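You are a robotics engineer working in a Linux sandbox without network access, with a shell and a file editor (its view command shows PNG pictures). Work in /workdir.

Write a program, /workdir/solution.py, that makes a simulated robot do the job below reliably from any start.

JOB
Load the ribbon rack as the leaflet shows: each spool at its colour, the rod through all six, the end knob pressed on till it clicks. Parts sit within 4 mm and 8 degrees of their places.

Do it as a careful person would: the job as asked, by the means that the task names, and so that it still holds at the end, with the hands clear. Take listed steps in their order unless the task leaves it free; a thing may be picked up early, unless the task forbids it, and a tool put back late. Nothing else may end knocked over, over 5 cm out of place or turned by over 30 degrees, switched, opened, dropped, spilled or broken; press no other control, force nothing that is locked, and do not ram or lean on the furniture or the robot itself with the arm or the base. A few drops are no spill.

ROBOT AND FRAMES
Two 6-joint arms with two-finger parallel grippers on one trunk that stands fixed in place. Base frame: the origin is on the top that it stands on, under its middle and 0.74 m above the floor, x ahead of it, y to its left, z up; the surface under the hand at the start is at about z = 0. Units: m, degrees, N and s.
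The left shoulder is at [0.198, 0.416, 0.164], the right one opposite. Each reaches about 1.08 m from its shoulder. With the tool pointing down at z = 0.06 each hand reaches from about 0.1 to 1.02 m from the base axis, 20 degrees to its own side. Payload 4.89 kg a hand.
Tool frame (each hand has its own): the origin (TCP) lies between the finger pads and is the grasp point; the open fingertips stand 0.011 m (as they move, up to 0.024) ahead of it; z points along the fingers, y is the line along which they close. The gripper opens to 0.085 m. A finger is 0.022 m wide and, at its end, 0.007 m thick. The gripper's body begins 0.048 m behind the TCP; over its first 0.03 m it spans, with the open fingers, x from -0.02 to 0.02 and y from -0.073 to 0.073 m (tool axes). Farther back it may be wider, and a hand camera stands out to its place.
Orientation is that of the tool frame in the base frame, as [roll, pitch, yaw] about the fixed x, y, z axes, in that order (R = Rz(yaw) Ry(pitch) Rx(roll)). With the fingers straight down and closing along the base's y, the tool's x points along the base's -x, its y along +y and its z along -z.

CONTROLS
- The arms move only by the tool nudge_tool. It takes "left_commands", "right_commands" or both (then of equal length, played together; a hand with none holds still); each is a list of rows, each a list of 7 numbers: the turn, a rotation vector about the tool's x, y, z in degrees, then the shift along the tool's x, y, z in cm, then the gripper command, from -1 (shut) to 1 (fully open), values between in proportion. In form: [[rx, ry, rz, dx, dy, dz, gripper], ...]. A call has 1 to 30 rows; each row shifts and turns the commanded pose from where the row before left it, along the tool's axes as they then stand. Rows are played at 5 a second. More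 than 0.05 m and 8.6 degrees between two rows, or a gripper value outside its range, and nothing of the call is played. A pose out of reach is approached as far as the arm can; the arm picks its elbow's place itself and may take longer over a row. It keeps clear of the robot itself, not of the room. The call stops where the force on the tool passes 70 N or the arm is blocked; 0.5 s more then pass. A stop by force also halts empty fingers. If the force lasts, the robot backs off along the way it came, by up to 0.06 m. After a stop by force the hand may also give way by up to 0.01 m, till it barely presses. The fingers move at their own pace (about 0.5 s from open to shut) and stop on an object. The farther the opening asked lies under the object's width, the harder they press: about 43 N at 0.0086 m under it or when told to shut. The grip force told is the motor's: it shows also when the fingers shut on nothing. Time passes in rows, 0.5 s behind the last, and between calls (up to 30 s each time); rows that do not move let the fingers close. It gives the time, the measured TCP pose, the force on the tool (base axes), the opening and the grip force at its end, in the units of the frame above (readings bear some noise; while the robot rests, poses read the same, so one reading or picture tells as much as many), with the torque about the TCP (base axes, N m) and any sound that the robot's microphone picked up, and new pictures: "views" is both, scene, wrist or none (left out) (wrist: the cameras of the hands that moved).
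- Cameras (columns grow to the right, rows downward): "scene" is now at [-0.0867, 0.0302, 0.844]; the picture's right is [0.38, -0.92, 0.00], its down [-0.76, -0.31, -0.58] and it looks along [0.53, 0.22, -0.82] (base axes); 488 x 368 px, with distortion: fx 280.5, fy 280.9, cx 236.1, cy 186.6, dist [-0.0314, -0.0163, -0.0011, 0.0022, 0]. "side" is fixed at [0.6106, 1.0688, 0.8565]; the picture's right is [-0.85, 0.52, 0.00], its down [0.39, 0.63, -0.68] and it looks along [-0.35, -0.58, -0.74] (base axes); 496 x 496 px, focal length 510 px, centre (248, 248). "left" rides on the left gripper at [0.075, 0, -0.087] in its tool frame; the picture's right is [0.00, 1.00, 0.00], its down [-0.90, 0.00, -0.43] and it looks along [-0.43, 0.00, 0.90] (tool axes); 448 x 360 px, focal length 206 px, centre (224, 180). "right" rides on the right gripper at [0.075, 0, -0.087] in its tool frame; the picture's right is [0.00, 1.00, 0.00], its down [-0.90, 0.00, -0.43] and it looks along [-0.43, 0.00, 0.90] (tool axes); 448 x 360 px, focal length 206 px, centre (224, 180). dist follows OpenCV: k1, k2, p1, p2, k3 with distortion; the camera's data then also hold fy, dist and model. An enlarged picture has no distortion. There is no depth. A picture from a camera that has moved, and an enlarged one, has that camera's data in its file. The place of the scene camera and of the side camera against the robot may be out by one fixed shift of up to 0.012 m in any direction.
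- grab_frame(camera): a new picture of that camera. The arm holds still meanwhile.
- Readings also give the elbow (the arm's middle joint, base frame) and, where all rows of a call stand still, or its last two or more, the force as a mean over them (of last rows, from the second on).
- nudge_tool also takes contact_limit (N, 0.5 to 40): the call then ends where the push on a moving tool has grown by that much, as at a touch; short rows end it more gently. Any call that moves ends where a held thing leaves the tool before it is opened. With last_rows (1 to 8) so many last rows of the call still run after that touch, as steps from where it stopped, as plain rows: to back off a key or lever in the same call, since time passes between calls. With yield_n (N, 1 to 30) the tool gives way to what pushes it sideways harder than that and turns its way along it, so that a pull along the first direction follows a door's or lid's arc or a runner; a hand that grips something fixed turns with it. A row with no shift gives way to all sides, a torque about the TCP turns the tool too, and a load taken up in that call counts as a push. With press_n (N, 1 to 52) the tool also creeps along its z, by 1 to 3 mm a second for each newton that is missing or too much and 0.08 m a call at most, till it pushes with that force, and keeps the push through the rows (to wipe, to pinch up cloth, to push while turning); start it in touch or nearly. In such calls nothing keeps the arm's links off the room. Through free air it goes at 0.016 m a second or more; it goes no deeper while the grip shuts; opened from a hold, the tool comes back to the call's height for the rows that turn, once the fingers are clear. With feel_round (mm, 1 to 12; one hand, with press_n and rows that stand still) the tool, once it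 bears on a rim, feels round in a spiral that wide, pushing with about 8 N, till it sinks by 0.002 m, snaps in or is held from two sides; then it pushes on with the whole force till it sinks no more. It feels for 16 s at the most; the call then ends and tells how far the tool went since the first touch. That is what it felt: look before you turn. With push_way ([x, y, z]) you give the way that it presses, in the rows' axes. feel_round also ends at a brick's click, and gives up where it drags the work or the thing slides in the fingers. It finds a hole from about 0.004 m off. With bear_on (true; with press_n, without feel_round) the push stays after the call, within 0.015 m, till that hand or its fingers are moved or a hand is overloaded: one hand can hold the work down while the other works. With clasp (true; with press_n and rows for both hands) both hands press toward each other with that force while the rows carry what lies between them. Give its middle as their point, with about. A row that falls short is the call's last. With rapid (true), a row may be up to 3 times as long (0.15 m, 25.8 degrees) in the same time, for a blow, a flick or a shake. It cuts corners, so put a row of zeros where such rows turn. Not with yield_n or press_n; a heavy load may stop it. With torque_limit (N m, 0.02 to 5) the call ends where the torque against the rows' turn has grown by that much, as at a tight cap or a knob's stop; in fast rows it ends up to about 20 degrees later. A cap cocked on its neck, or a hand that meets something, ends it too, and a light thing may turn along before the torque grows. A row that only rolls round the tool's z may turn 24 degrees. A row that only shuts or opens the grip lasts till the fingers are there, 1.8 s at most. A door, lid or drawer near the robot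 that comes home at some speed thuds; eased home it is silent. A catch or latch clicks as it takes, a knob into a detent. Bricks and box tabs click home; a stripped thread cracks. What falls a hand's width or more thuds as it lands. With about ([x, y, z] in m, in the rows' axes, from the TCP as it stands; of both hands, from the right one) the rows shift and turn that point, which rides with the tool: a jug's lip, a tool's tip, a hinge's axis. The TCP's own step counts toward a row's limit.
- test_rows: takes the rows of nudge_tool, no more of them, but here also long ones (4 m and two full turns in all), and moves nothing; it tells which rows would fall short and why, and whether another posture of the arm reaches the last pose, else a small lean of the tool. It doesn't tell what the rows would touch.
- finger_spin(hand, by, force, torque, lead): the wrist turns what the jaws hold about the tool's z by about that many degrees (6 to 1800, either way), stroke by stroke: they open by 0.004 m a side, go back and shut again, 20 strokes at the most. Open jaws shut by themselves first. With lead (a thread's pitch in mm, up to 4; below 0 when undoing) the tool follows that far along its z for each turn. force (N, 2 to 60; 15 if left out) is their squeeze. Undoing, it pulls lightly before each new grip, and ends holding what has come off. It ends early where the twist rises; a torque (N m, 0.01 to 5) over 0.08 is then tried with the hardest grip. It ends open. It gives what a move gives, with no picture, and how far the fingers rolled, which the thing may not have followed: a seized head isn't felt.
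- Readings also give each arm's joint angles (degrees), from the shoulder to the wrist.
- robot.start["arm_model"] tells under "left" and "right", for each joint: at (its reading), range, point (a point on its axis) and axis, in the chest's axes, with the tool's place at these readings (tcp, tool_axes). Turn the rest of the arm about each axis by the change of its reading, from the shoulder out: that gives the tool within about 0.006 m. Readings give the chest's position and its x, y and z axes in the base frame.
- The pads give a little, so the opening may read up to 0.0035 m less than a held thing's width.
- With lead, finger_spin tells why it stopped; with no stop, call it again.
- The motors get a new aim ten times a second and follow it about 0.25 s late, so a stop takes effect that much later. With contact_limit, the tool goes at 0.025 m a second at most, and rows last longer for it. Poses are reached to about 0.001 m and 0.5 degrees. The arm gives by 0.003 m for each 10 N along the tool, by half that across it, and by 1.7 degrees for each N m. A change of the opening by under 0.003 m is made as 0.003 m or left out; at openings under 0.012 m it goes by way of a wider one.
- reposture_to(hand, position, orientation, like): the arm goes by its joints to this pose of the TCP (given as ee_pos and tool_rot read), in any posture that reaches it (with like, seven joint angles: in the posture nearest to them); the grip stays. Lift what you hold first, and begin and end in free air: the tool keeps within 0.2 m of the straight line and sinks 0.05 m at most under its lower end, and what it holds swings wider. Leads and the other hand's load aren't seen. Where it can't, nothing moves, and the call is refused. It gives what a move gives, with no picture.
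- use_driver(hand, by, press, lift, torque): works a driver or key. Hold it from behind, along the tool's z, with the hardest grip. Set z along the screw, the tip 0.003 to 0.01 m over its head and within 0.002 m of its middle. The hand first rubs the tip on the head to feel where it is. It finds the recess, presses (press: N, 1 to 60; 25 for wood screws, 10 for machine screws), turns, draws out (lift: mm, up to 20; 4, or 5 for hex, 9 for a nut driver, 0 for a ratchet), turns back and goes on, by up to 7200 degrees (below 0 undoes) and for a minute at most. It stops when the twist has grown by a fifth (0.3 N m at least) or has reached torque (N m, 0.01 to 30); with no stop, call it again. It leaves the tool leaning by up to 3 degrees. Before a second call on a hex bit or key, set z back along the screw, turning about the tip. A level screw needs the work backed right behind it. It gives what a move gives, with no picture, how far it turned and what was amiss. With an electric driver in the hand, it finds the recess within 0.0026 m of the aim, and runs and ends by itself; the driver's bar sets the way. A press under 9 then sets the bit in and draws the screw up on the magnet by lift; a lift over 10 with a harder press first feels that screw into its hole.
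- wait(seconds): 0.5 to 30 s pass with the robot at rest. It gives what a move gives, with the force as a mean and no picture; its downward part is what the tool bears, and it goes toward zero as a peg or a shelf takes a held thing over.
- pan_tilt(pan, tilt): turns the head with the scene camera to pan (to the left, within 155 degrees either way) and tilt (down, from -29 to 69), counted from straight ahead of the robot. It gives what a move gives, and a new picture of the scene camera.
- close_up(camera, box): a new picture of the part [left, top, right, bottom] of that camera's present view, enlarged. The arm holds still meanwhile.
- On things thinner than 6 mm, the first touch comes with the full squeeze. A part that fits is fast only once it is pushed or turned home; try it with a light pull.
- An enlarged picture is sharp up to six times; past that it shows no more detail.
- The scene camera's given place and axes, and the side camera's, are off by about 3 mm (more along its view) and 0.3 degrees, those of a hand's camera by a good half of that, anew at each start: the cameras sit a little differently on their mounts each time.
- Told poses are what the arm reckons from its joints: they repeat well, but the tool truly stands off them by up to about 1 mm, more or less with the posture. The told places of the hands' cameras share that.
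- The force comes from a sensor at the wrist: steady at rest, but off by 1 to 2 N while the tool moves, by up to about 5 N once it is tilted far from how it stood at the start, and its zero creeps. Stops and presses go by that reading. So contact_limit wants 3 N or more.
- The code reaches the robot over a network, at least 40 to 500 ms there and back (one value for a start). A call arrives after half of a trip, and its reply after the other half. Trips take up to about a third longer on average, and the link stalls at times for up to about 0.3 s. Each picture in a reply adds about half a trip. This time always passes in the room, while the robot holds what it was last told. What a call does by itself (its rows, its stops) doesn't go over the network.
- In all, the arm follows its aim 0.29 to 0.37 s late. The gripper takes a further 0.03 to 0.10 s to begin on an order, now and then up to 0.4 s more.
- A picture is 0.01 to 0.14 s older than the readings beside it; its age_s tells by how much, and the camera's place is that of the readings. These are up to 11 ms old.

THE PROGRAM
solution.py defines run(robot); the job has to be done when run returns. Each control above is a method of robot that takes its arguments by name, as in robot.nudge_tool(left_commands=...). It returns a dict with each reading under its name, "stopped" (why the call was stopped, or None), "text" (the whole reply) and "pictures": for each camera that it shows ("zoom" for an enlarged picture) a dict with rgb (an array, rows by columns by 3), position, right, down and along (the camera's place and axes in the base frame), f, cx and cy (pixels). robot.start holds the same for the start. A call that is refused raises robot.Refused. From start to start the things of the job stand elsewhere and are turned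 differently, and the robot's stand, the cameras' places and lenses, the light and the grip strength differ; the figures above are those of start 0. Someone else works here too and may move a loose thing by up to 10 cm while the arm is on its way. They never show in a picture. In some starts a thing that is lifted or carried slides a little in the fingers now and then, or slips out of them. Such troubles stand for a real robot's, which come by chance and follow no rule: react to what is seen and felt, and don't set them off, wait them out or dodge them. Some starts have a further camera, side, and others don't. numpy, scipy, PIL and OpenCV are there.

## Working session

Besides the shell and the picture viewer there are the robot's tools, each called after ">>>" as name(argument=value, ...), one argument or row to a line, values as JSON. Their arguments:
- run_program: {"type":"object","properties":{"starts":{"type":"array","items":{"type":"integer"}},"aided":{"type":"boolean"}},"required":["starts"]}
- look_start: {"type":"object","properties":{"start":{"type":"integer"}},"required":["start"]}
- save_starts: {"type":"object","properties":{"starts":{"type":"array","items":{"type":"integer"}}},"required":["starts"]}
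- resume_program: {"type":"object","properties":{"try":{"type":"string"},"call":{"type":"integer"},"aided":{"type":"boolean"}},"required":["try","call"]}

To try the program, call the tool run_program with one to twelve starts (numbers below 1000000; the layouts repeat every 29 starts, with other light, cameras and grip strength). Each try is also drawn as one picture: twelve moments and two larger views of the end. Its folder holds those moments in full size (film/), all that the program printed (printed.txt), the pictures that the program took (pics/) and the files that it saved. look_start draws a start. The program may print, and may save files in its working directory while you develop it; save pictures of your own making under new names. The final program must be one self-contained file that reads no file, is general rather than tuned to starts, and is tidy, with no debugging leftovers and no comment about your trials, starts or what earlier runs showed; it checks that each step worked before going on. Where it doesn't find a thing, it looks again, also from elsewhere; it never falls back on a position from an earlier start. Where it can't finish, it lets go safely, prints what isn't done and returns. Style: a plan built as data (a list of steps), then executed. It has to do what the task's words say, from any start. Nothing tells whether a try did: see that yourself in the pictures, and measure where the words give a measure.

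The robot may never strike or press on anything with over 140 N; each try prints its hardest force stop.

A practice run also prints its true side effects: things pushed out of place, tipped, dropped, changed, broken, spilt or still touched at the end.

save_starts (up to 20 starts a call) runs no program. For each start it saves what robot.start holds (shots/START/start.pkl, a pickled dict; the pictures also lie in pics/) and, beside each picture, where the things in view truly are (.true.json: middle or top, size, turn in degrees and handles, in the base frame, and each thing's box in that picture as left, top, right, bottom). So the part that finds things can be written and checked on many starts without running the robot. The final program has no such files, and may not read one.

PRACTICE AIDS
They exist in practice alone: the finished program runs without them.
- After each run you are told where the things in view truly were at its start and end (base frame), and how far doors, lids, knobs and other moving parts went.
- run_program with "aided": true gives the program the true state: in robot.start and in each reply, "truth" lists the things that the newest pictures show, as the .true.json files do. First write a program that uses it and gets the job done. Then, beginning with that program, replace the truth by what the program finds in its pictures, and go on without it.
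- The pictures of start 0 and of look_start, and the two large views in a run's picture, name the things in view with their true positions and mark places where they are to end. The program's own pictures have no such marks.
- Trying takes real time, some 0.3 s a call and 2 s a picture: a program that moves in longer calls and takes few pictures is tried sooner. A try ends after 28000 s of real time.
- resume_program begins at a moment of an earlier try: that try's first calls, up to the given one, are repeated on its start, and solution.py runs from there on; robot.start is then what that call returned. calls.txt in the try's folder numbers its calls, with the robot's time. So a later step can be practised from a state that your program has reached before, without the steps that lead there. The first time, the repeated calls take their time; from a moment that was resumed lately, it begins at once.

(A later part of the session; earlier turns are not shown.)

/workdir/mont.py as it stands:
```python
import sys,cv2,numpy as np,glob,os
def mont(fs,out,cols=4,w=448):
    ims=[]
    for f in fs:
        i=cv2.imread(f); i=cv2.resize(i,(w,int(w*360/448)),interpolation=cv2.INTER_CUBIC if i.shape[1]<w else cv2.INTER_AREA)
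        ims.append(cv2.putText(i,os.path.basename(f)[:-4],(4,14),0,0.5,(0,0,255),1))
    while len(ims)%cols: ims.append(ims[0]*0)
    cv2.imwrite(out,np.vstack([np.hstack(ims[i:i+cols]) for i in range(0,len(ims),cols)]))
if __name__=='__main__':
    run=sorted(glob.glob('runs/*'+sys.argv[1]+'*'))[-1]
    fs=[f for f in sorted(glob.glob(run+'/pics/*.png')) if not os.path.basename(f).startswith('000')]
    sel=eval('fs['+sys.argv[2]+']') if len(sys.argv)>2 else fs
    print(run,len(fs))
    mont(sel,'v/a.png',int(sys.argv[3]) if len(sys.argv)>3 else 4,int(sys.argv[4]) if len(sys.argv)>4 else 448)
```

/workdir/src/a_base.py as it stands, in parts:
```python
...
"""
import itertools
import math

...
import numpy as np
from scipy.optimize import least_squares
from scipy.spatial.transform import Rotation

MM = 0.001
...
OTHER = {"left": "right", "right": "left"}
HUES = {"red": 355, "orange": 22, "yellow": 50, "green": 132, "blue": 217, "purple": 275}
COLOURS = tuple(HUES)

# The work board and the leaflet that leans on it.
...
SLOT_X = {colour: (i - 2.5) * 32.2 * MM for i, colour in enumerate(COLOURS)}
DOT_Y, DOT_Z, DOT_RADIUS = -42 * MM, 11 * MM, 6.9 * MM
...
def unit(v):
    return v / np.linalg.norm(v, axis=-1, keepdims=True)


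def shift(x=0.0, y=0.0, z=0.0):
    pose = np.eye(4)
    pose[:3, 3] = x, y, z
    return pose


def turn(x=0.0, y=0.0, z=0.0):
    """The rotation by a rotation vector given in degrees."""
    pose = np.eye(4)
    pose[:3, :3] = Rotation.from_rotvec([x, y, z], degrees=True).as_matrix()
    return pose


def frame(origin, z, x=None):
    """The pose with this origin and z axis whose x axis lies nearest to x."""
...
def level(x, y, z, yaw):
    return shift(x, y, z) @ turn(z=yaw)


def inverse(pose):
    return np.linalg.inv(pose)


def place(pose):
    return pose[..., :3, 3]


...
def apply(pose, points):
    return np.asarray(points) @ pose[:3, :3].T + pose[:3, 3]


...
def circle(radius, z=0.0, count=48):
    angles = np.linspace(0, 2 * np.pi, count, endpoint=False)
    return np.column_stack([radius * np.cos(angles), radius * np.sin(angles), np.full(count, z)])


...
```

```bash
cd /workdir && python3 mont.py 005_start24 ":12" 4 400 && cp v/a.png v/b.png && python3 mont.py 006_start24 ":12" 4 400; python3 -c "
import json
d=json.load(open('shots/0/pics/000_scene.true.json'))
print(type(d)); 
for t in (d if isinstance(d,list) else d.get('things',d)): print(t)
" | cut -c1-330
```

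```text
runs/005_start24 19
runs/006_start24 32
<class 'dict'>
{'name': 'ribbon rack', 'centre': [0.338, 0.327, 0.04], 'size': [0.229, 0.092, 0.062], 'yaw': -107.0, 'tilt': 0, 'foot_top_z': [0.009, 0.071], 'box': [174, 176, 237, 236]}
{'name': 'red ribbon spool', 'centre': [0.203, 0.082, 0.02], 'size': [0.056, 0.056, 0.026], 'yaw': -100.0, 'tilt': 16, 'foot_top_z': [-0.001, 0.041], 'box': [247, 259, 266, 279]}
{'name': 'orange ribbon spool', 'centre': [0.399, 0.531, 0.022], 'size': [0.056, 0.056, 0.026], 'yaw': 61.0, 'tilt': 0, 'foot_top_z': [0.009, 0.035], 'box': [153, 167, 169, 182]}
{'name': 'yellow ribbon spool', 'centre': [0.197, 0.18, 0.019], 'size': [0.056, 0.056, 0.026], 'yaw': 55.0, 'tilt': 13, 'foot_top_z': [-0.002, 0.041], 'box': [216, 249, 235, 269]}
{'name': 'green ribbon spool', 'centre': [0.319, 0.666, 0.022], 'size': [0.056, 0.056, 0.026], 'yaw': 77.0, 'tilt': 0, 'foot_top_z': [0.009, 0.035]}
{'name': 'blue ribbon spool', 'centre': [0.4, 0.697, 0.022], 'size': [0.056, 0.056, 0.026], 'yaw': 5.0, 'tilt': 0, 'foot_top_z': [0.009, 0.035]}
{'name': 'purple ribbon spool', 'centre': [0.256, 0.584, 0.022], 'size': [0.056, 0.056, 0.026], 'yaw': 95.0, 'tilt': 0, 'foot_top_z': [0.009, 0.035]}
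{'name': 'spool rod', 'centre': [0.458, 0.138, 0.03], 'size': [0.022, 0.022, 0.249], 'yaw': 180.0, 'tilt': 90, 'foot_top_z': [0.017, 0.043], 'box': [234, 184, 302, 210]}
{'name': 'rod end knob', 'centre': [0.487, 0.533, 0.02], 'size': [0.022, 0.022, 0.022], 'yaw': 115.0, 'tilt': 0, 'foot_top_z': [0.009, 0.031], 'box': [169, 155, 177, 162]}
{'name': 'storage label', 'centre': [0.267, 0.825, 0.075], 'size': [0.076, 0.114, 0.0], 'yaw': -90.0, 'tilt': 0, 'foot_top_z': [0.075, 0.076], 'box': [50, 153, 88, 183]}
{'name': 'label feeder', 'centre': [0.293, 0.825, 0.038], 'size': [0.12, 0.118, 0.075], 'yaw': -90.0, 'tilt': 0, 'foot_top_z': [0.0, 0.075], 'box': [52, 147, 104, 189]}
{'name': 'washing soda box', 'centre': [0.317, 0.965, 0.018], 'size': [0.07, 0.048, 0.036], 'yaw': 3.0, 'tilt': 0, 'foot_top_z': [0.0, 0.036], 'box': [44, 146, 67, 166]}
{'name': 'liner box', 'centre': [0.317, 1.05, 0.02], 'size': [0.08, 0.042, 0.04], 'yaw': -2.0, 'tilt': 0, 'foot_top_z': [0.0, 0.04], 'box': [28, 141, 55, 162]}
{'name': 'rod rest', 'centre': [0.457, 0.14, 0.02], 'size': [0.17, 0.032, 0.022], 'yaw': -90.0, 'tilt': 0, 'foot_top_z': [0.009, 0.031], 'box': [242, 185, 290, 210]}
{'name': 'polishing cloth', 'centre': [0.285, -0.185, 0.019], 'corners': [[0.172, -0.256, 0.001], [0.326, -0.287, 0.002], [0.346, -0.113, 0.01], [0.223, -0.112, 0.024]], 'top_z': 0.061, 'own_corners': [[0.326, -0.287, 0.002], [0.292, -0.167, 0.001], [0.291, -0.086, 0.001], [0.172, -0.256, 0.001]], 'lies_open': 0.35, 'box': [317,
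{'name': 'carton leaflet', 'centre': [0.516, 1.14, 0.133], 'size': [0.42, 0.193, 0.265], 'yaw': -90.0, 'tilt': 0, 'foot_top_z': [0.0, 0.265], 'box': [1, 45, 88, 145]}
```

View /workdir/v/b.png

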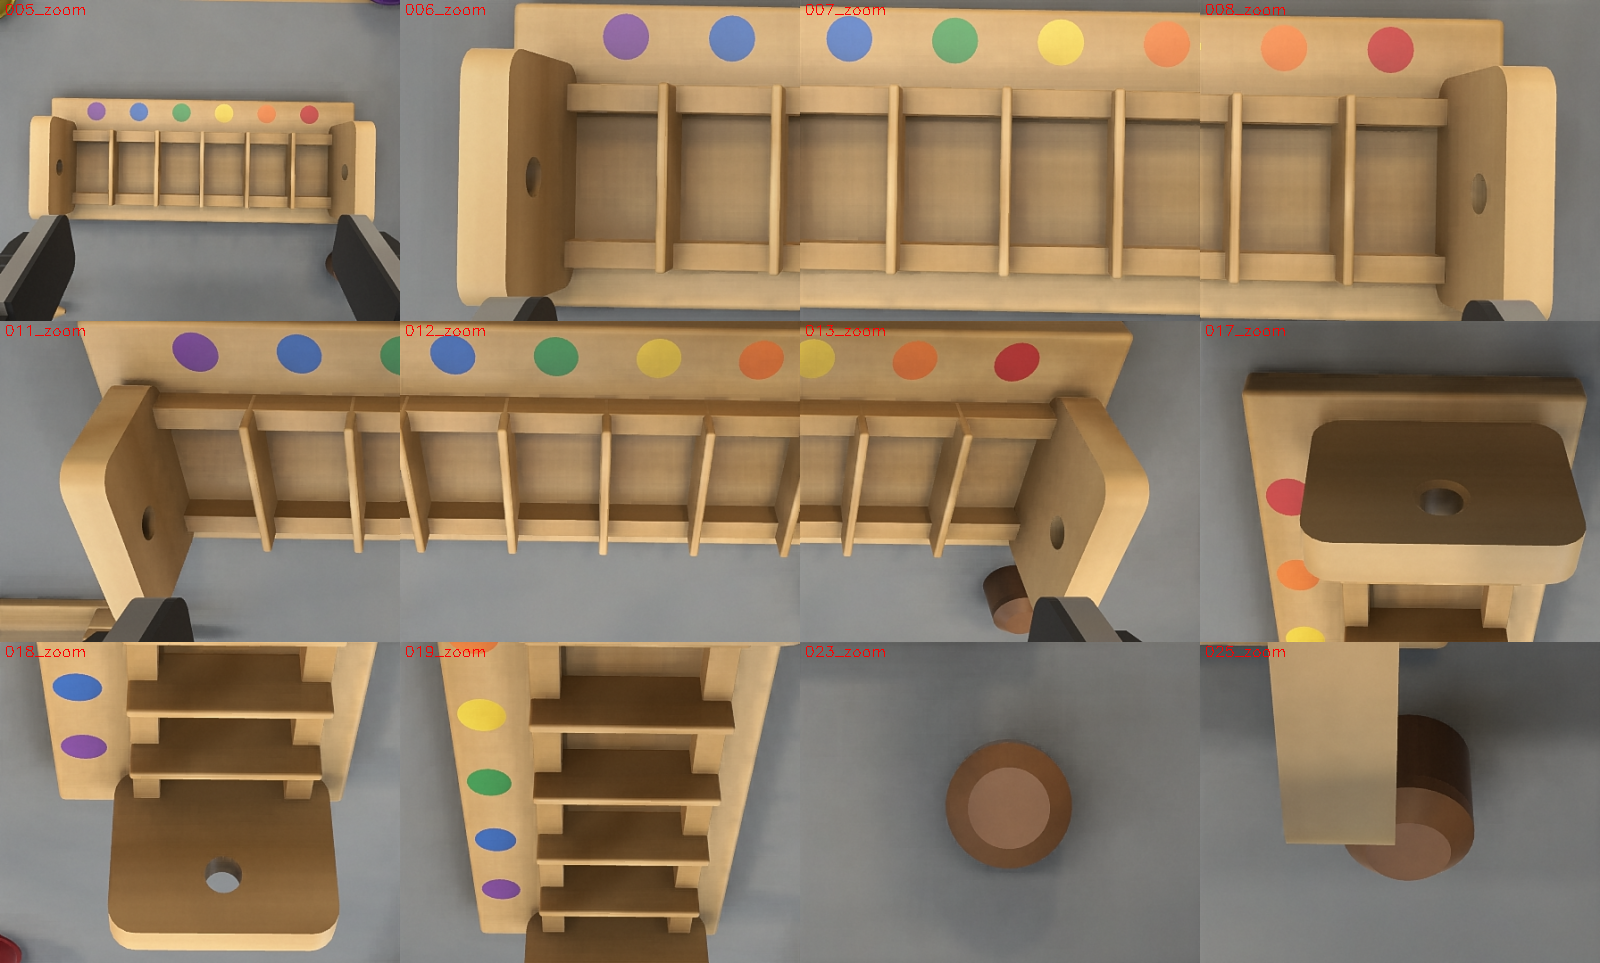

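View /workdir/v/a.png

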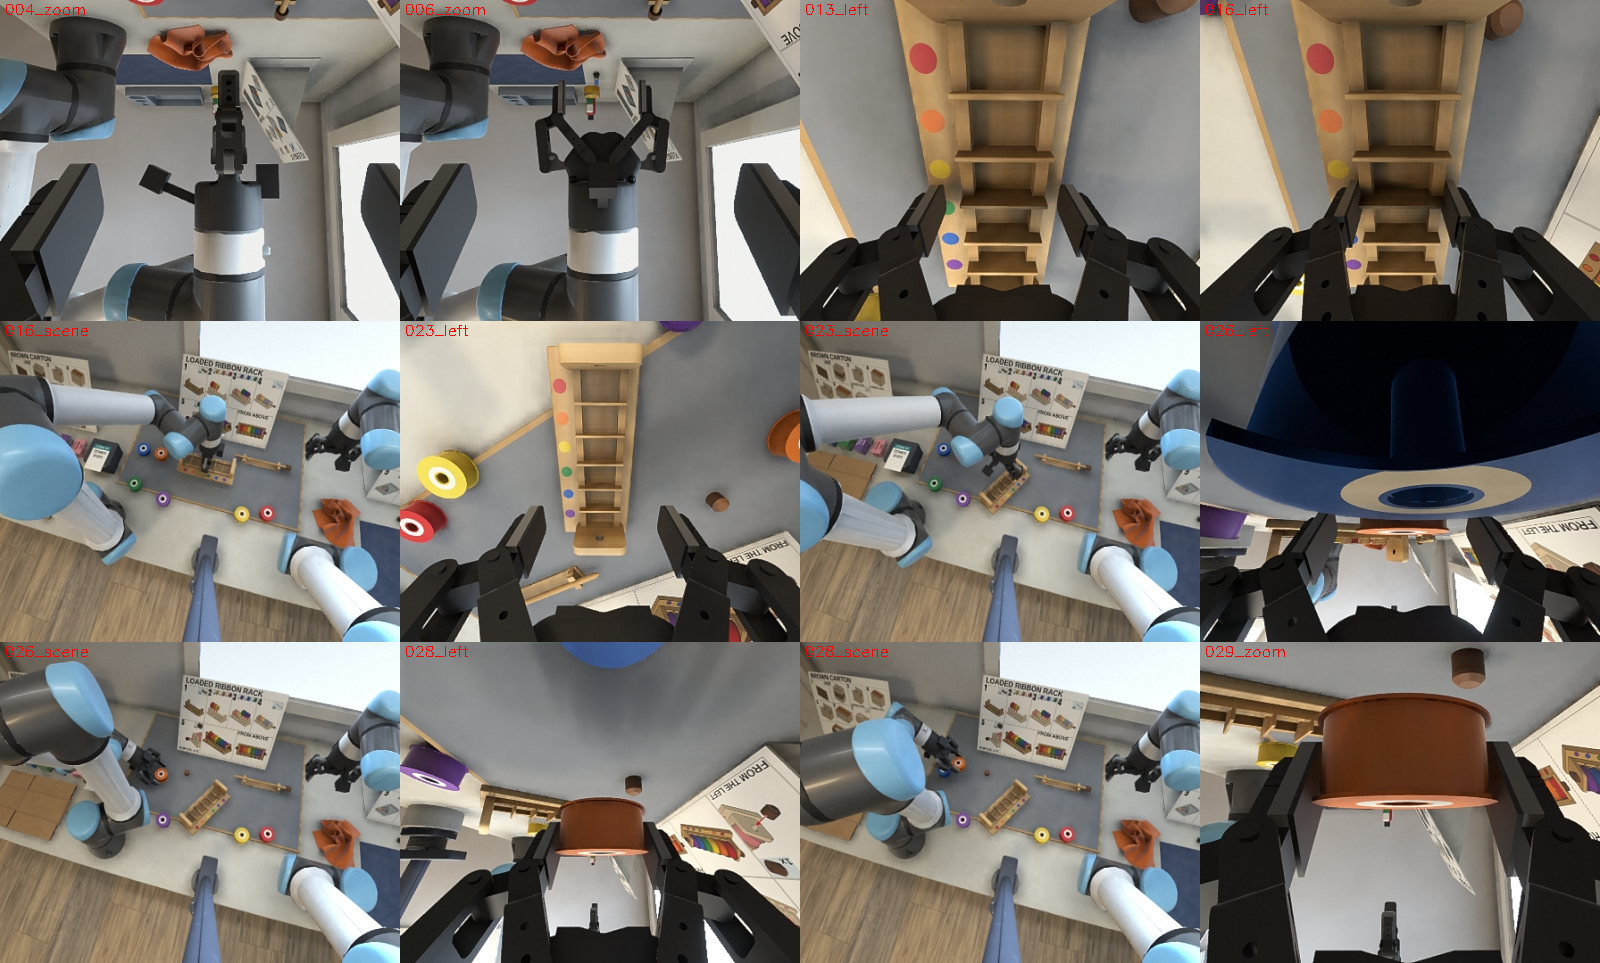

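```bash
cd /workdir && cat summ.py summ2.py && cat > dev.py <<'EOF'
"""offline helpers (development only)"""
import json,glob,pickle,os,numpy as np,cv2
def truth(start):
    out={}
    for f in sorted(glob.glob(f'shots/{start%29}/pics/*.true.json')):
        d=json.load(open(f))
        for t in (d if isinstance(d,list) else d.get('things',d)): out[t['name']]=t
    return out
def shot(f):
    c=json.load(open(f[:-4]+'.json')); c['rgb']=np.ascontiguousarray(cv2.imread(f)[:,:,::-1]); c['file']=f
    return c
def shots(run,pat='*'):
    r=sorted(glob.glob('runs/*'+run))[-1]
    return [shot(f) for f in sorted(glob.glob(r+'/pics/'+pat+'.png')) if not os.path.basename(f).startswith('000')]
EOF
cat > c1.py <<'EOF'
from dev import *
exec(open('src/a_base.py').read())
def proj(c,P):
    d=np.asarray(P)-np.array(c['position']);return np.stack([c['cx']+c['f']*(d@c['right'])/(d@c['along']),c['cy']+c['f']*(d@c['down'])/(d@c['along'])],-1)
def samp(c,P):
    p=np.round(proj(c,np.atleast_2d(P))).astype(int)
    if (p<0).any() or (p[:,0]>447).any() or (p[:,1]>359).any(): return None
    return np.median(c['rgb'][p[:,1],p[:,0]],0)
def hsv(v): return cv2.cvtColor(np.float32([[v]]),cv2.COLOR_RGB2HSV)[0,0]
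for s in (0,1,3,7,11,18,22,25):
    T=truth(s)
    if s==0: print(list(T))
    rk=T['ribbon rack']; R=level(*rk['centre'][:2],0.009,rk['yaw'])@shift(y=0.0055)
    for c in shots(f'009_start{s}','*zoom'):
        g=samp(c,apply(shift(*T['rod rest']['centre'][:2],0.009),[(-0.05,y,0) for y in np.linspace(0.0,0.1,9)]))
        if g is None: continue
        line=f"{s} {c['file'][-12:-9]} board {g} "
        for col in COLOURS:
            v=samp(c,apply(R,circle(0.002,DOT_Z,6)+[SLOT_X[col],DOT_Y,0]))
            if v is not None: h=hsv(v/g); line+=f"{col[0]}:{h[0]:.0f}/{h[1]:.2f}/{h[2]:.2f} "
        v=samp(c,apply(R,[(x,DOT_Y,DOT_Z) for x in (-0.032,0,0.032)]))
        if v is not None: h=hsv(v/g); line+=f"wood:{h[0]:.0f}/{h[1]:.2f}/{h[2]:.2f} "
        line+=' | '
        for col in COLOURS:
            t=T.get(col+' ribbon spool')
            if t is None or t['tilt']: continue
            v=samp(c,circle(0.021,0.013,12)+t['centre'])
            if v is not None: h=hsv(v/g); line+=f"{col[0].upper()}:{h[0]:.0f}/{h[1]:.2f}/{h[2]:.2f} "
        print(line)
EOF
python3 c1.py
```

```text
import json,glob,pickle
for s in range(29):
    T={}
    for f in glob.glob(f'shots/{s}/pics/*.true.json'):
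        for t in json.load(open(f))['things']: T[t['name']]=t
    d=pickle.load(open(f'shots/{s}/start.pkl','rb'))
    print('==',s,list(d['pictures']),'L',d['left_ee_pos'],'R',d['right_ee_pos'],d['head pan, tilt'], d['chest position'], d['pictures']['scene']['position'], d['pictures']['scene']['f'], d['pictures']['left']['f'])
    for n,t in T.items():
        if any(k in n for k in('ribbon','rod')): print('   ',n,t['centre'],t.get('size'),t.get('yaw'),t.get('tilt'),t.get('foot_top_z'))
    print('    other:',[ (n,t['centre'][:2]) for n,t in T.items() if not any(k in n for k in('ribbon','rod'))])
import json,glob,pickle
for s in range(29):
    T={}
    for f in glob.glob(f'shots/{s}/pics/*.true.json'):
        for t in json.load(open(f))['things']: T[t['name']]=t
    d=pickle.load(open(f'shots/{s}/start.pkl','rb'))
    g=lambda n:(T[n]['centre'][:2],T[n]['yaw']) if n in T else None
    print(s,len(d['pictures']),'rack',g('ribbon rack'),'rest',g('rod rest'),'knob',g('rod end knob')[0] if g('rod end knob') else None,'leaf',g('ribbon rack leaflet'),'tilts',[t['tilt'] for n,t in T.items() if 'ribbon spool' in n])
['ribbon rack', 'red ribbon spool', 'orange ribbon spool', 'yellow ribbon spool', 'green ribbon spool', 'blue ribbon spool', 'purple ribbon spool', 'spool rod', 'rod end knob', 'storage label', 'label feeder', 'washing soda box', 'liner box', 'rod rest', 'polishing cloth', 'carton leaflet']
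0 009 board [112. 110. 114.] r:2/0.65/1.54 o:22/0.72/1.84 y:46/0.68/1.85 g:123/0.41/1.23 b:221/0.50/1.48 p:281/0.37/1.23 wood:35/0.45/1.62  | O:24/0.79/1.90 
0 011 board [124. 123. 127.] r:2/0.56/1.45 o:21/0.63/1.70 y:45/0.62/1.72 g:121/0.36/1.15 b:222/0.48/1.33 p:283/0.38/1.09 wood:34/0.43/1.51  | 
0 016 board [140. 146. 152.] b:35/0.34/1.51 p:26/0.45/0.94  | 
1 004 board [140. 138. 138.] r:3/0.63/1.51 o:24/0.67/1.70 y:46/0.62/1.75 g:91/0.41/1.17 b:256/0.17/1.14 p:295/0.36/1.03 wood:34/0.44/1.64  | 
1 014 board [145. 141. 141.] r:4/0.50/1.55 o:24/0.51/1.67 y:52/0.48/1.67 g:118/0.34/1.21 b:221/0.47/1.29 p:285/0.38/1.05 wood:35/0.39/1.58  | 
3 009 board [126. 119. 114.] r:3/0.58/1.56 o:23/0.64/1.83 y:48/0.63/1.83 g:122/0.40/1.23 b:221/0.53/1.38 p:280/0.45/1.12 wood:34/0.44/1.67  | O:24/0.77/1.83 Y:51/0.59/1.90 P:281/0.50/1.32 
3 011 board [151. 142. 136.] r:4/0.50/1.37 o:22/0.56/1.66 y:48/0.56/1.66 g:122/0.36/1.16 b:221/0.48/1.26 p:280/0.41/1.07 wood:35/0.40/1.52  | Y:52/0.59/1.69 
3 016 board [149. 144. 138.] b:6/0.15/1.22 p:12/0.28/1.24  | R:2/0.59/1.62 Y:50/0.63/1.70 
7 004 board [148. 148. 141.] r:3/0.71/1.33 o:24/0.75/1.66 y:48/0.70/1.72 g:119/0.46/1.09 b:221/0.55/1.31 p:282/0.45/1.14 wood:34/0.50/1.52  | 
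7 014 board [158. 155. 146.] r:2/0.63/1.30 o:24/0.64/1.60 y:52/0.53/1.61 g:122/0.33/1.23 b:222/0.39/1.43 p:280/0.29/1.27 wood:35/0.39/1.53  | R:0/0.65/1.51 
11 009 board [123. 127. 132.] r:1/0.61/1.48 o:22/0.73/1.80 y:46/0.72/1.82 g:127/0.49/1.09 b:220/0.58/1.28 p:281/0.47/1.07 wood:34/0.47/1.59  | O:23/0.78/1.91 
11 011 board [152. 156. 162.] r:2/0.58/1.42 o:22/0.66/1.67 y:48/0.65/1.67 g:126/0.42/1.10 b:219/0.52/1.27 p:280/0.41/1.10 wood:34/0.44/1.51  | Y:57/0.61/1.68 
11 016 board [122. 123. 128.] r:1/0.71/1.36 o:23/0.79/1.70 y:46/0.76/1.69 g:124/0.52/0.98 b:223/0.60/1.15 p:291/0.48/0.87 wood:34/0.48/1.48  | Y:48/0.65/1.89 
18 009 board [167. 166. 158.] r:3/0.58/1.44 o:27/0.60/1.52 y:57/0.59/1.52 g:122/0.38/1.13 b:221/0.51/1.33 p:280/0.44/1.12 wood:33/0.43/1.52  | O:29/0.72/1.53 P:281/0.48/1.25 
18 011 board [170. 170. 163.] r:0/0.70/0.96 o:22/0.65/1.50 y:57/0.54/1.49 g:121/0.34/1.16 b:222/0.47/1.33 p:281/0.40/1.15 wood:34/0.40/1.50  | O:26/0.68/1.50 P:283/0.40/1.19 
18 016 board [147. 144. 137.]  | 
22 009 board [93. 97. 99.] r:3/0.67/1.50 o:22/0.73/1.82 y:43/0.68/1.83 g:116/0.41/1.09 b:225/0.48/1.33 p:286/0.42/1.14 wood:35/0.46/1.66  | O:22/0.78/1.91 Y:45/0.68/2.10 
22 011 board [ 96.  98. 101.] r:4/0.58/1.36 o:20/0.64/1.69 y:45/0.62/1.69 g:125/0.38/1.14 b:223/0.48/1.28 p:279/0.38/1.11 wood:34/0.43/1.52  | Y:48/0.72/1.94 
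22 016 board [122. 129. 136.]  | R:1/0.62/1.76 Y:47/0.73/1.94 Traceback (most recent call last):
  File "/workdir/c1.py", line 15, in <module>
    g=samp(c,apply(shift(*T['rod rest']['centre'][:2],0.009),[(-0.05,y,0) for y in np.linspace(0.0,0.1,9)]))
                          ~^^^^^^^^^^^^
KeyError: 'rod rest'
```

```bash
cd /workdir && cat runs/009_start0/pics/009_zoom.json; echo; cat runs/009_start0/pics/000_left.json; echo; cat > src/d_vision.py <<'EOF'


# ---------------------------------------------------------------- pictures

def ramp(values, low, high):
    return np.clip((values - low) / (high - low), 0, 1)


class Picture:
    """A hand camera's picture, with its greys made neutral."""

    def __init__(self, shot, mount):
        self.pose = frame(shot["position"], shot["along"], shot["right"]) @ mount
        self.focal, self.centre = shot["f"], np.array([shot["cx"], shot["cy"]]) - 0.5
        rgb = cv2.GaussianBlur(np.asarray(shot["rgb"], np.float32), (0, 0), 0.7)
        pixels = rgb[::4, ::4].reshape(-1, 3)
        greys = pixels[(np.ptp(pixels, axis=1) < 0.2 * pixels.max(1)) & (pixels.min(1) > 60) & (pixels.max(1) < 240)]
        self.rgb = rgb / (np.median(greys, 0) if len(greys) > 200 else np.float32(128))
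        self._fields = {}

    def field(self, tint):
        """How well each pixel matches the tint, from 0 to 1."""
        if tint not in self._fields:
            hue, saturation, value = cv2.split(cv2.cvtColor(self.rgb, cv2.COLOR_RGB2HSV))
            (first, last), (palest, deepest), (darkest, lightest) = TINTS[tint]
            off = np.abs((hue - (first + last) / 2 + 180) % 360 - 180) - (last - first) / 2
            self._fields[tint] = (ramp(off, 2, -2) * ramp(saturation, palest - 0.05, palest + 0.05)
                                  * ramp(saturation, deepest + 0.05, deepest - 0.05)
                                  * ramp(value, 0.7 * darkest, 1.3 * darkest) * ramp(value, 1.1 * lightest, 0.9 * lightest))
        return self._fields[tint]

    def local(self, points):
        return (points - place(self.pose)) @ self.pose[:3, :3]

    def project(self, points):
        local = self.local(points)
        return self.centre + self.focal * local[..., :2] / np.maximum(local[..., 2:], MM)

    def shows(self, pixels, margin=0):
        return ((pixels > margin) & (pixels < np.array(self.rgb.shape[1::-1]) - 1 - margin)).all(-1)

    @staticmethod
    def sample(image, pixels):
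        return cv2.remap(image, pixels.astype(np.float32), None, cv2.INTER_LINEAR)

    def outline(self, cloud, spacing=4):
        """Points along the outline of a convex cloud, with their pixels and outward normals."""
        pixels = self.project(cloud)
        corners = cv2.convexHull(pixels.astype(np.float32), returnPoints=False)[:, 0]
        corners = np.append(corners, corners[0])
        sides = np.diff(pixels[corners], axis=0)
        walked = np.append(0, np.cumsum(np.linalg.norm(sides, axis=1)))
        count = int(np.clip(walked[-1] / spacing, 16, 160))
        stops = (np.arange(count) + 0.5) / count * walked[-1]
        side = np.searchsorted(walked, stops) - 1
        share = ((stops - walked[side]) / np.diff(walked)[side])[:, None]
        points = cloud[corners[side]] * (1 - share) + cloud[corners[side + 1]] * share
        return points, self.project(points), unit(sides[side, ::-1] * [1, -1])

    def edges(self, tint, sign, pixels, normals, reach):
        """How far along each normal the tint ends (begins, with sign -1), and how clearly."""
        width = max(2, round(reach / 2))
        steps = np.arange(-reach - width, reach + width + 1, 0.5)
        lines = pixels[:, None] + steps[:, None] * normals[:, None]
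        sums = np.cumsum(self.sample(self.field(tint), lines), 1)
        span = 2 * width
        drop = sign * (2 * sums[:, span:-span - 1] - sums[:, :-2 * span - 1] - sums[:, 2 * span:-1]) / span
        where = steps[span:-span - 1] + 0.25
        best = np.argmax(drop - 0.15 * np.abs(where) / reach, 1)
        clarity = np.clip(drop[np.arange(len(best)), best], 0, 1)
        colours = self.sample(self.rgb, lines)
        slope = (np.diff(colours, axis=1) ** 2).sum(-1)[:, span:-span]
        slope = slope * (np.abs(where - where[best, None]) <= 2.5) + 1e-9
        return (slope * where).sum(1) / slope.sum(1), clarity


def fit(pictures, shapes, guess, freedom, reach=8 * MM, axes=np.eye(3), mount_freedom=(0,) * 6):
    """Move a part until its outlines lie on the edges in the pictures.

    `shapes` gives the part's outlines as (tint, sign, convex cloud) for a camera at a point of its frame.
    `freedom` holds the spreads of three shifts and three turns along `axes`; `mount_freedom` those of the
    camera on its mount. Returns the pose, each outline's share that was found and the mount's correction.
    """
    spread = np.concatenate([np.multiply(f, [1, 1, 1] + [math.pi / 180] * 3) for f in (freedom, mount_freedom)])
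    state, pose, mount = np.zeros(12), guess, np.eye(4)
    for wide in (reach, reach, reach / 2, reach / 4, MM, MM):
        rows, misses, weights, found = [], [], [], []
        for picture in map(copy.copy, pictures):
            picture.pose = picture.pose @ mount
            for tint, sign, cloud in shapes(apply(inverse(pose), place(picture.pose))):
                points, pixels, normals = picture.outline(apply(pose, cloud))
                seen = picture.shows(pixels, 3)
                if seen.mean() < 0.25:
                    continue
                local, normals = picture.local(points[seen]), normals[seen]
                scale = picture.focal / local[:, 2].mean()
                miss, clarity = picture.edges(tint, sign, pixels[seen], normals, max(2, round(wide * scale)))
                pull = np.column_stack([normals, -(normals * local[:, :2]).sum(1) / local[:, 2]])
                pull *= picture.focal / local[:, 2:]
                push = pull @ picture.pose[:3, :3].T
                rows.append(np.hstack([push @ axes, np.cross(points[seen] - place(pose), push) @ axes,
                                       -pull, -np.cross(local, pull)]) * spread)
                misses.append(miss)
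                weights.append(np.column_stack([clarity ** 2, np.full(len(miss), max(0.6, wide * scale / 3))]))
                found.append(np.sum(ramp(clarity, 0.1, 0.4) * (np.abs(miss) < max(1.5, 0.8 * MM * scale))) / len(seen))
        if not rows:
            return guess, [0.0], mount
        rows, misses, (trust, tolerance) = np.vstack(rows), np.concatenate(misses), np.vstack(weights).T
        step = np.zeros(12)
        for _ in range(6):
            weight = 0.25 * trust / (1 + ((rows @ step - misses) / tolerance) ** 2)
            step = np.linalg.solve(rows.T * weight @ rows + np.eye(12), rows.T * weight @ misses - state)
        state += step
        move, swing, slip, tip = (state * spread).reshape(4, 3)
        pose = turn(*np.degrees(axes @ swing)) @ guess
        pose[:3, 3] = place(guess) + axes @ move
        mount = shift(*slip) @ turn(*np.degrees(tip))
    return pose, found, mount


def search(pictures, pattern, area, yaws=(0,), step=3 * MM, count=1):
    """The level poses within the area (x range, y range) at which a pattern matches best, with their scores.

    A pattern is a list of (tint, weight, points); the z of its points is their height in the base frame.
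    """
    margin = math.ceil(max(np.hypot(*points[:, :2].T).max() for _, _, points in pattern) / step) + 1
    xs, ys = (low + step * np.arange(-margin, round((high - low) / step) + margin + 1) for low, high in area)
    grid = np.stack(np.meshgrid(xs, ys, indexing="ij"), -1)
    maps = []
    for tint, _, points in pattern:
        plane = np.dstack([grid, np.full(grid.shape[:2], points[0, 2])])
        layers = [picture.sample(picture.field(tint), picture.project(plane)) for picture in pictures]
        maps.append(cv2.blur(np.max(layers, 0), (2, 2)))
    rows, columns = len(xs) - 2 * margin, len(ys) - 2 * margin
    best, best_yaw = np.full((rows, columns), -9.0), np.zeros((rows, columns))
    for yaw in yaws:
        score = np.zeros((rows, columns), np.float32)
        for layer, (_, weight, points) in zip(maps, pattern):
            for i, j, _ in margin + np.round(apply(turn(z=yaw), points) / step).astype(int):
                score += np.float32(weight / len(points)) * layer[i:i + rows, j:j + columns]
        best_yaw[score > best] = yaw
        best = np.maximum(best, score)
    matches = []
    for _ in range(count):
        i, j = np.unravel_index(np.argmax(best), best.shape)
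        matches.append((level(xs[i + margin], ys[j + margin], 0, best_yaw[i, j]), best[i, j]))
        cv2.circle(best, (int(j), int(i)), round(0.025 / step), -9.0, -1)
    return matches
EOF
python3 - <<'EOF'
import re
s=open('/workdir/src/a_base.py').read()
s=s.replace('''HUES = {"red": 355, "orange": 22, "yellow": 50, "green": 132, "blue": 217, "purple": 275}
COLOURS = tuple(HUES)
''','''COLOURS = ("red", "orange", "yellow", "green", "blue", "purple")

# The ranges of hue, saturation and brightness (the board's grey is 1) of each tint.
TINTS = {
    "red": ((340, 370), (0.35, 2), (0.08, 9)), "orange": ((11, 29), (0.53, 2), (0.15, 9)),
    "yellow": ((40, 72), (0.33, 2), (0.15, 9)), "green": ((90, 170), (0.2, 2), (0.08, 9)),
    "blue": ((195, 243), (0.28, 2), (0.08, 9)), "purple": ((252, 320), (0.2, 2), (0.08, 9)),
    "wood": ((27, 44), (0.22, 2), (0.15, 9)), "brown": ((4, 27), (0.24, 0.76), (0.06, 1.3)),
    "paper": ((-90, 450), (-1, 0.2), (1.15, 9))}
''')
s=s.replace("import itertools\n","import copy\nimport itertools\n").replace("from scipy.optimize import least_squares\n","")
open('/workdir/src/a_base.py','w').write(s)
EOF
cat > c2.py <<'EOF'
from dev import *
import sys
for f in ('a_base','d_vision'): exec(open(f'src/{f}.py').read())
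PAL={'red':(255,0,0),'orange':(255,128,0),'yellow':(255,255,0),'green':(0,255,0),'blue':(0,80,255),'purple':(200,0,255),'wood':(120,110,70),'brown':(0,255,255),'paper':(60,60,60)}
def paint(p):
    o=sum(p.field(t)[...,None]*np.array(c) for t,c in PAL.items())
    return np.clip(o,0,255).astype(np.uint8)
def sheet(ims,cols,out='v/a.png',w=400):
    ims=[cv2.resize(i,(w,int(w*360/448)),interpolation=cv2.INTER_AREA) for i in ims]
    while len(ims)%cols: ims.append(ims[0]*0)
    cv2.imwrite(out,np.vstack([np.hstack(ims[i:i+cols]) for i in range(0,len(ims),cols)])[:,:,::-1])
if __name__=='__main__':
    ims=[]
    for r,n in (('009_start18',11),('009_start18',12),('009_start22',11),('009_start22',12),('009_start7',14),('009_start25',15),('005_start24',13),('006_start24',23)):
        c=shots(r,f'{n:03d}_[zl]*')[0]; ims+=[c['rgb'],paint(Picture(c,np.eye(4)))]
    sheet(ims,4)
EOF
python3 c2.py
```

```text
{"position": [0.3059, 0.1503, 0.4871], "right": [0.0001, 1.0, -0.0003], "down": [0.9024, -0.0, 0.431], "along": [0.431, -0.0003, -0.9024], "f": 384.2, "cx": 30.2, "cy": 317.1, "age_s": 0.042}
{"position": [0.1334, 0.9175, 0.3475], "right": [0.0002, 1.0, -0.0004], "down": [0.9022, -0.0001, 0.4313], "along": [0.4313, -0.0004, -0.9022], "f": 206.0, "cx": 224.0, "cy": 180.0, "age_s": 0.031}
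```

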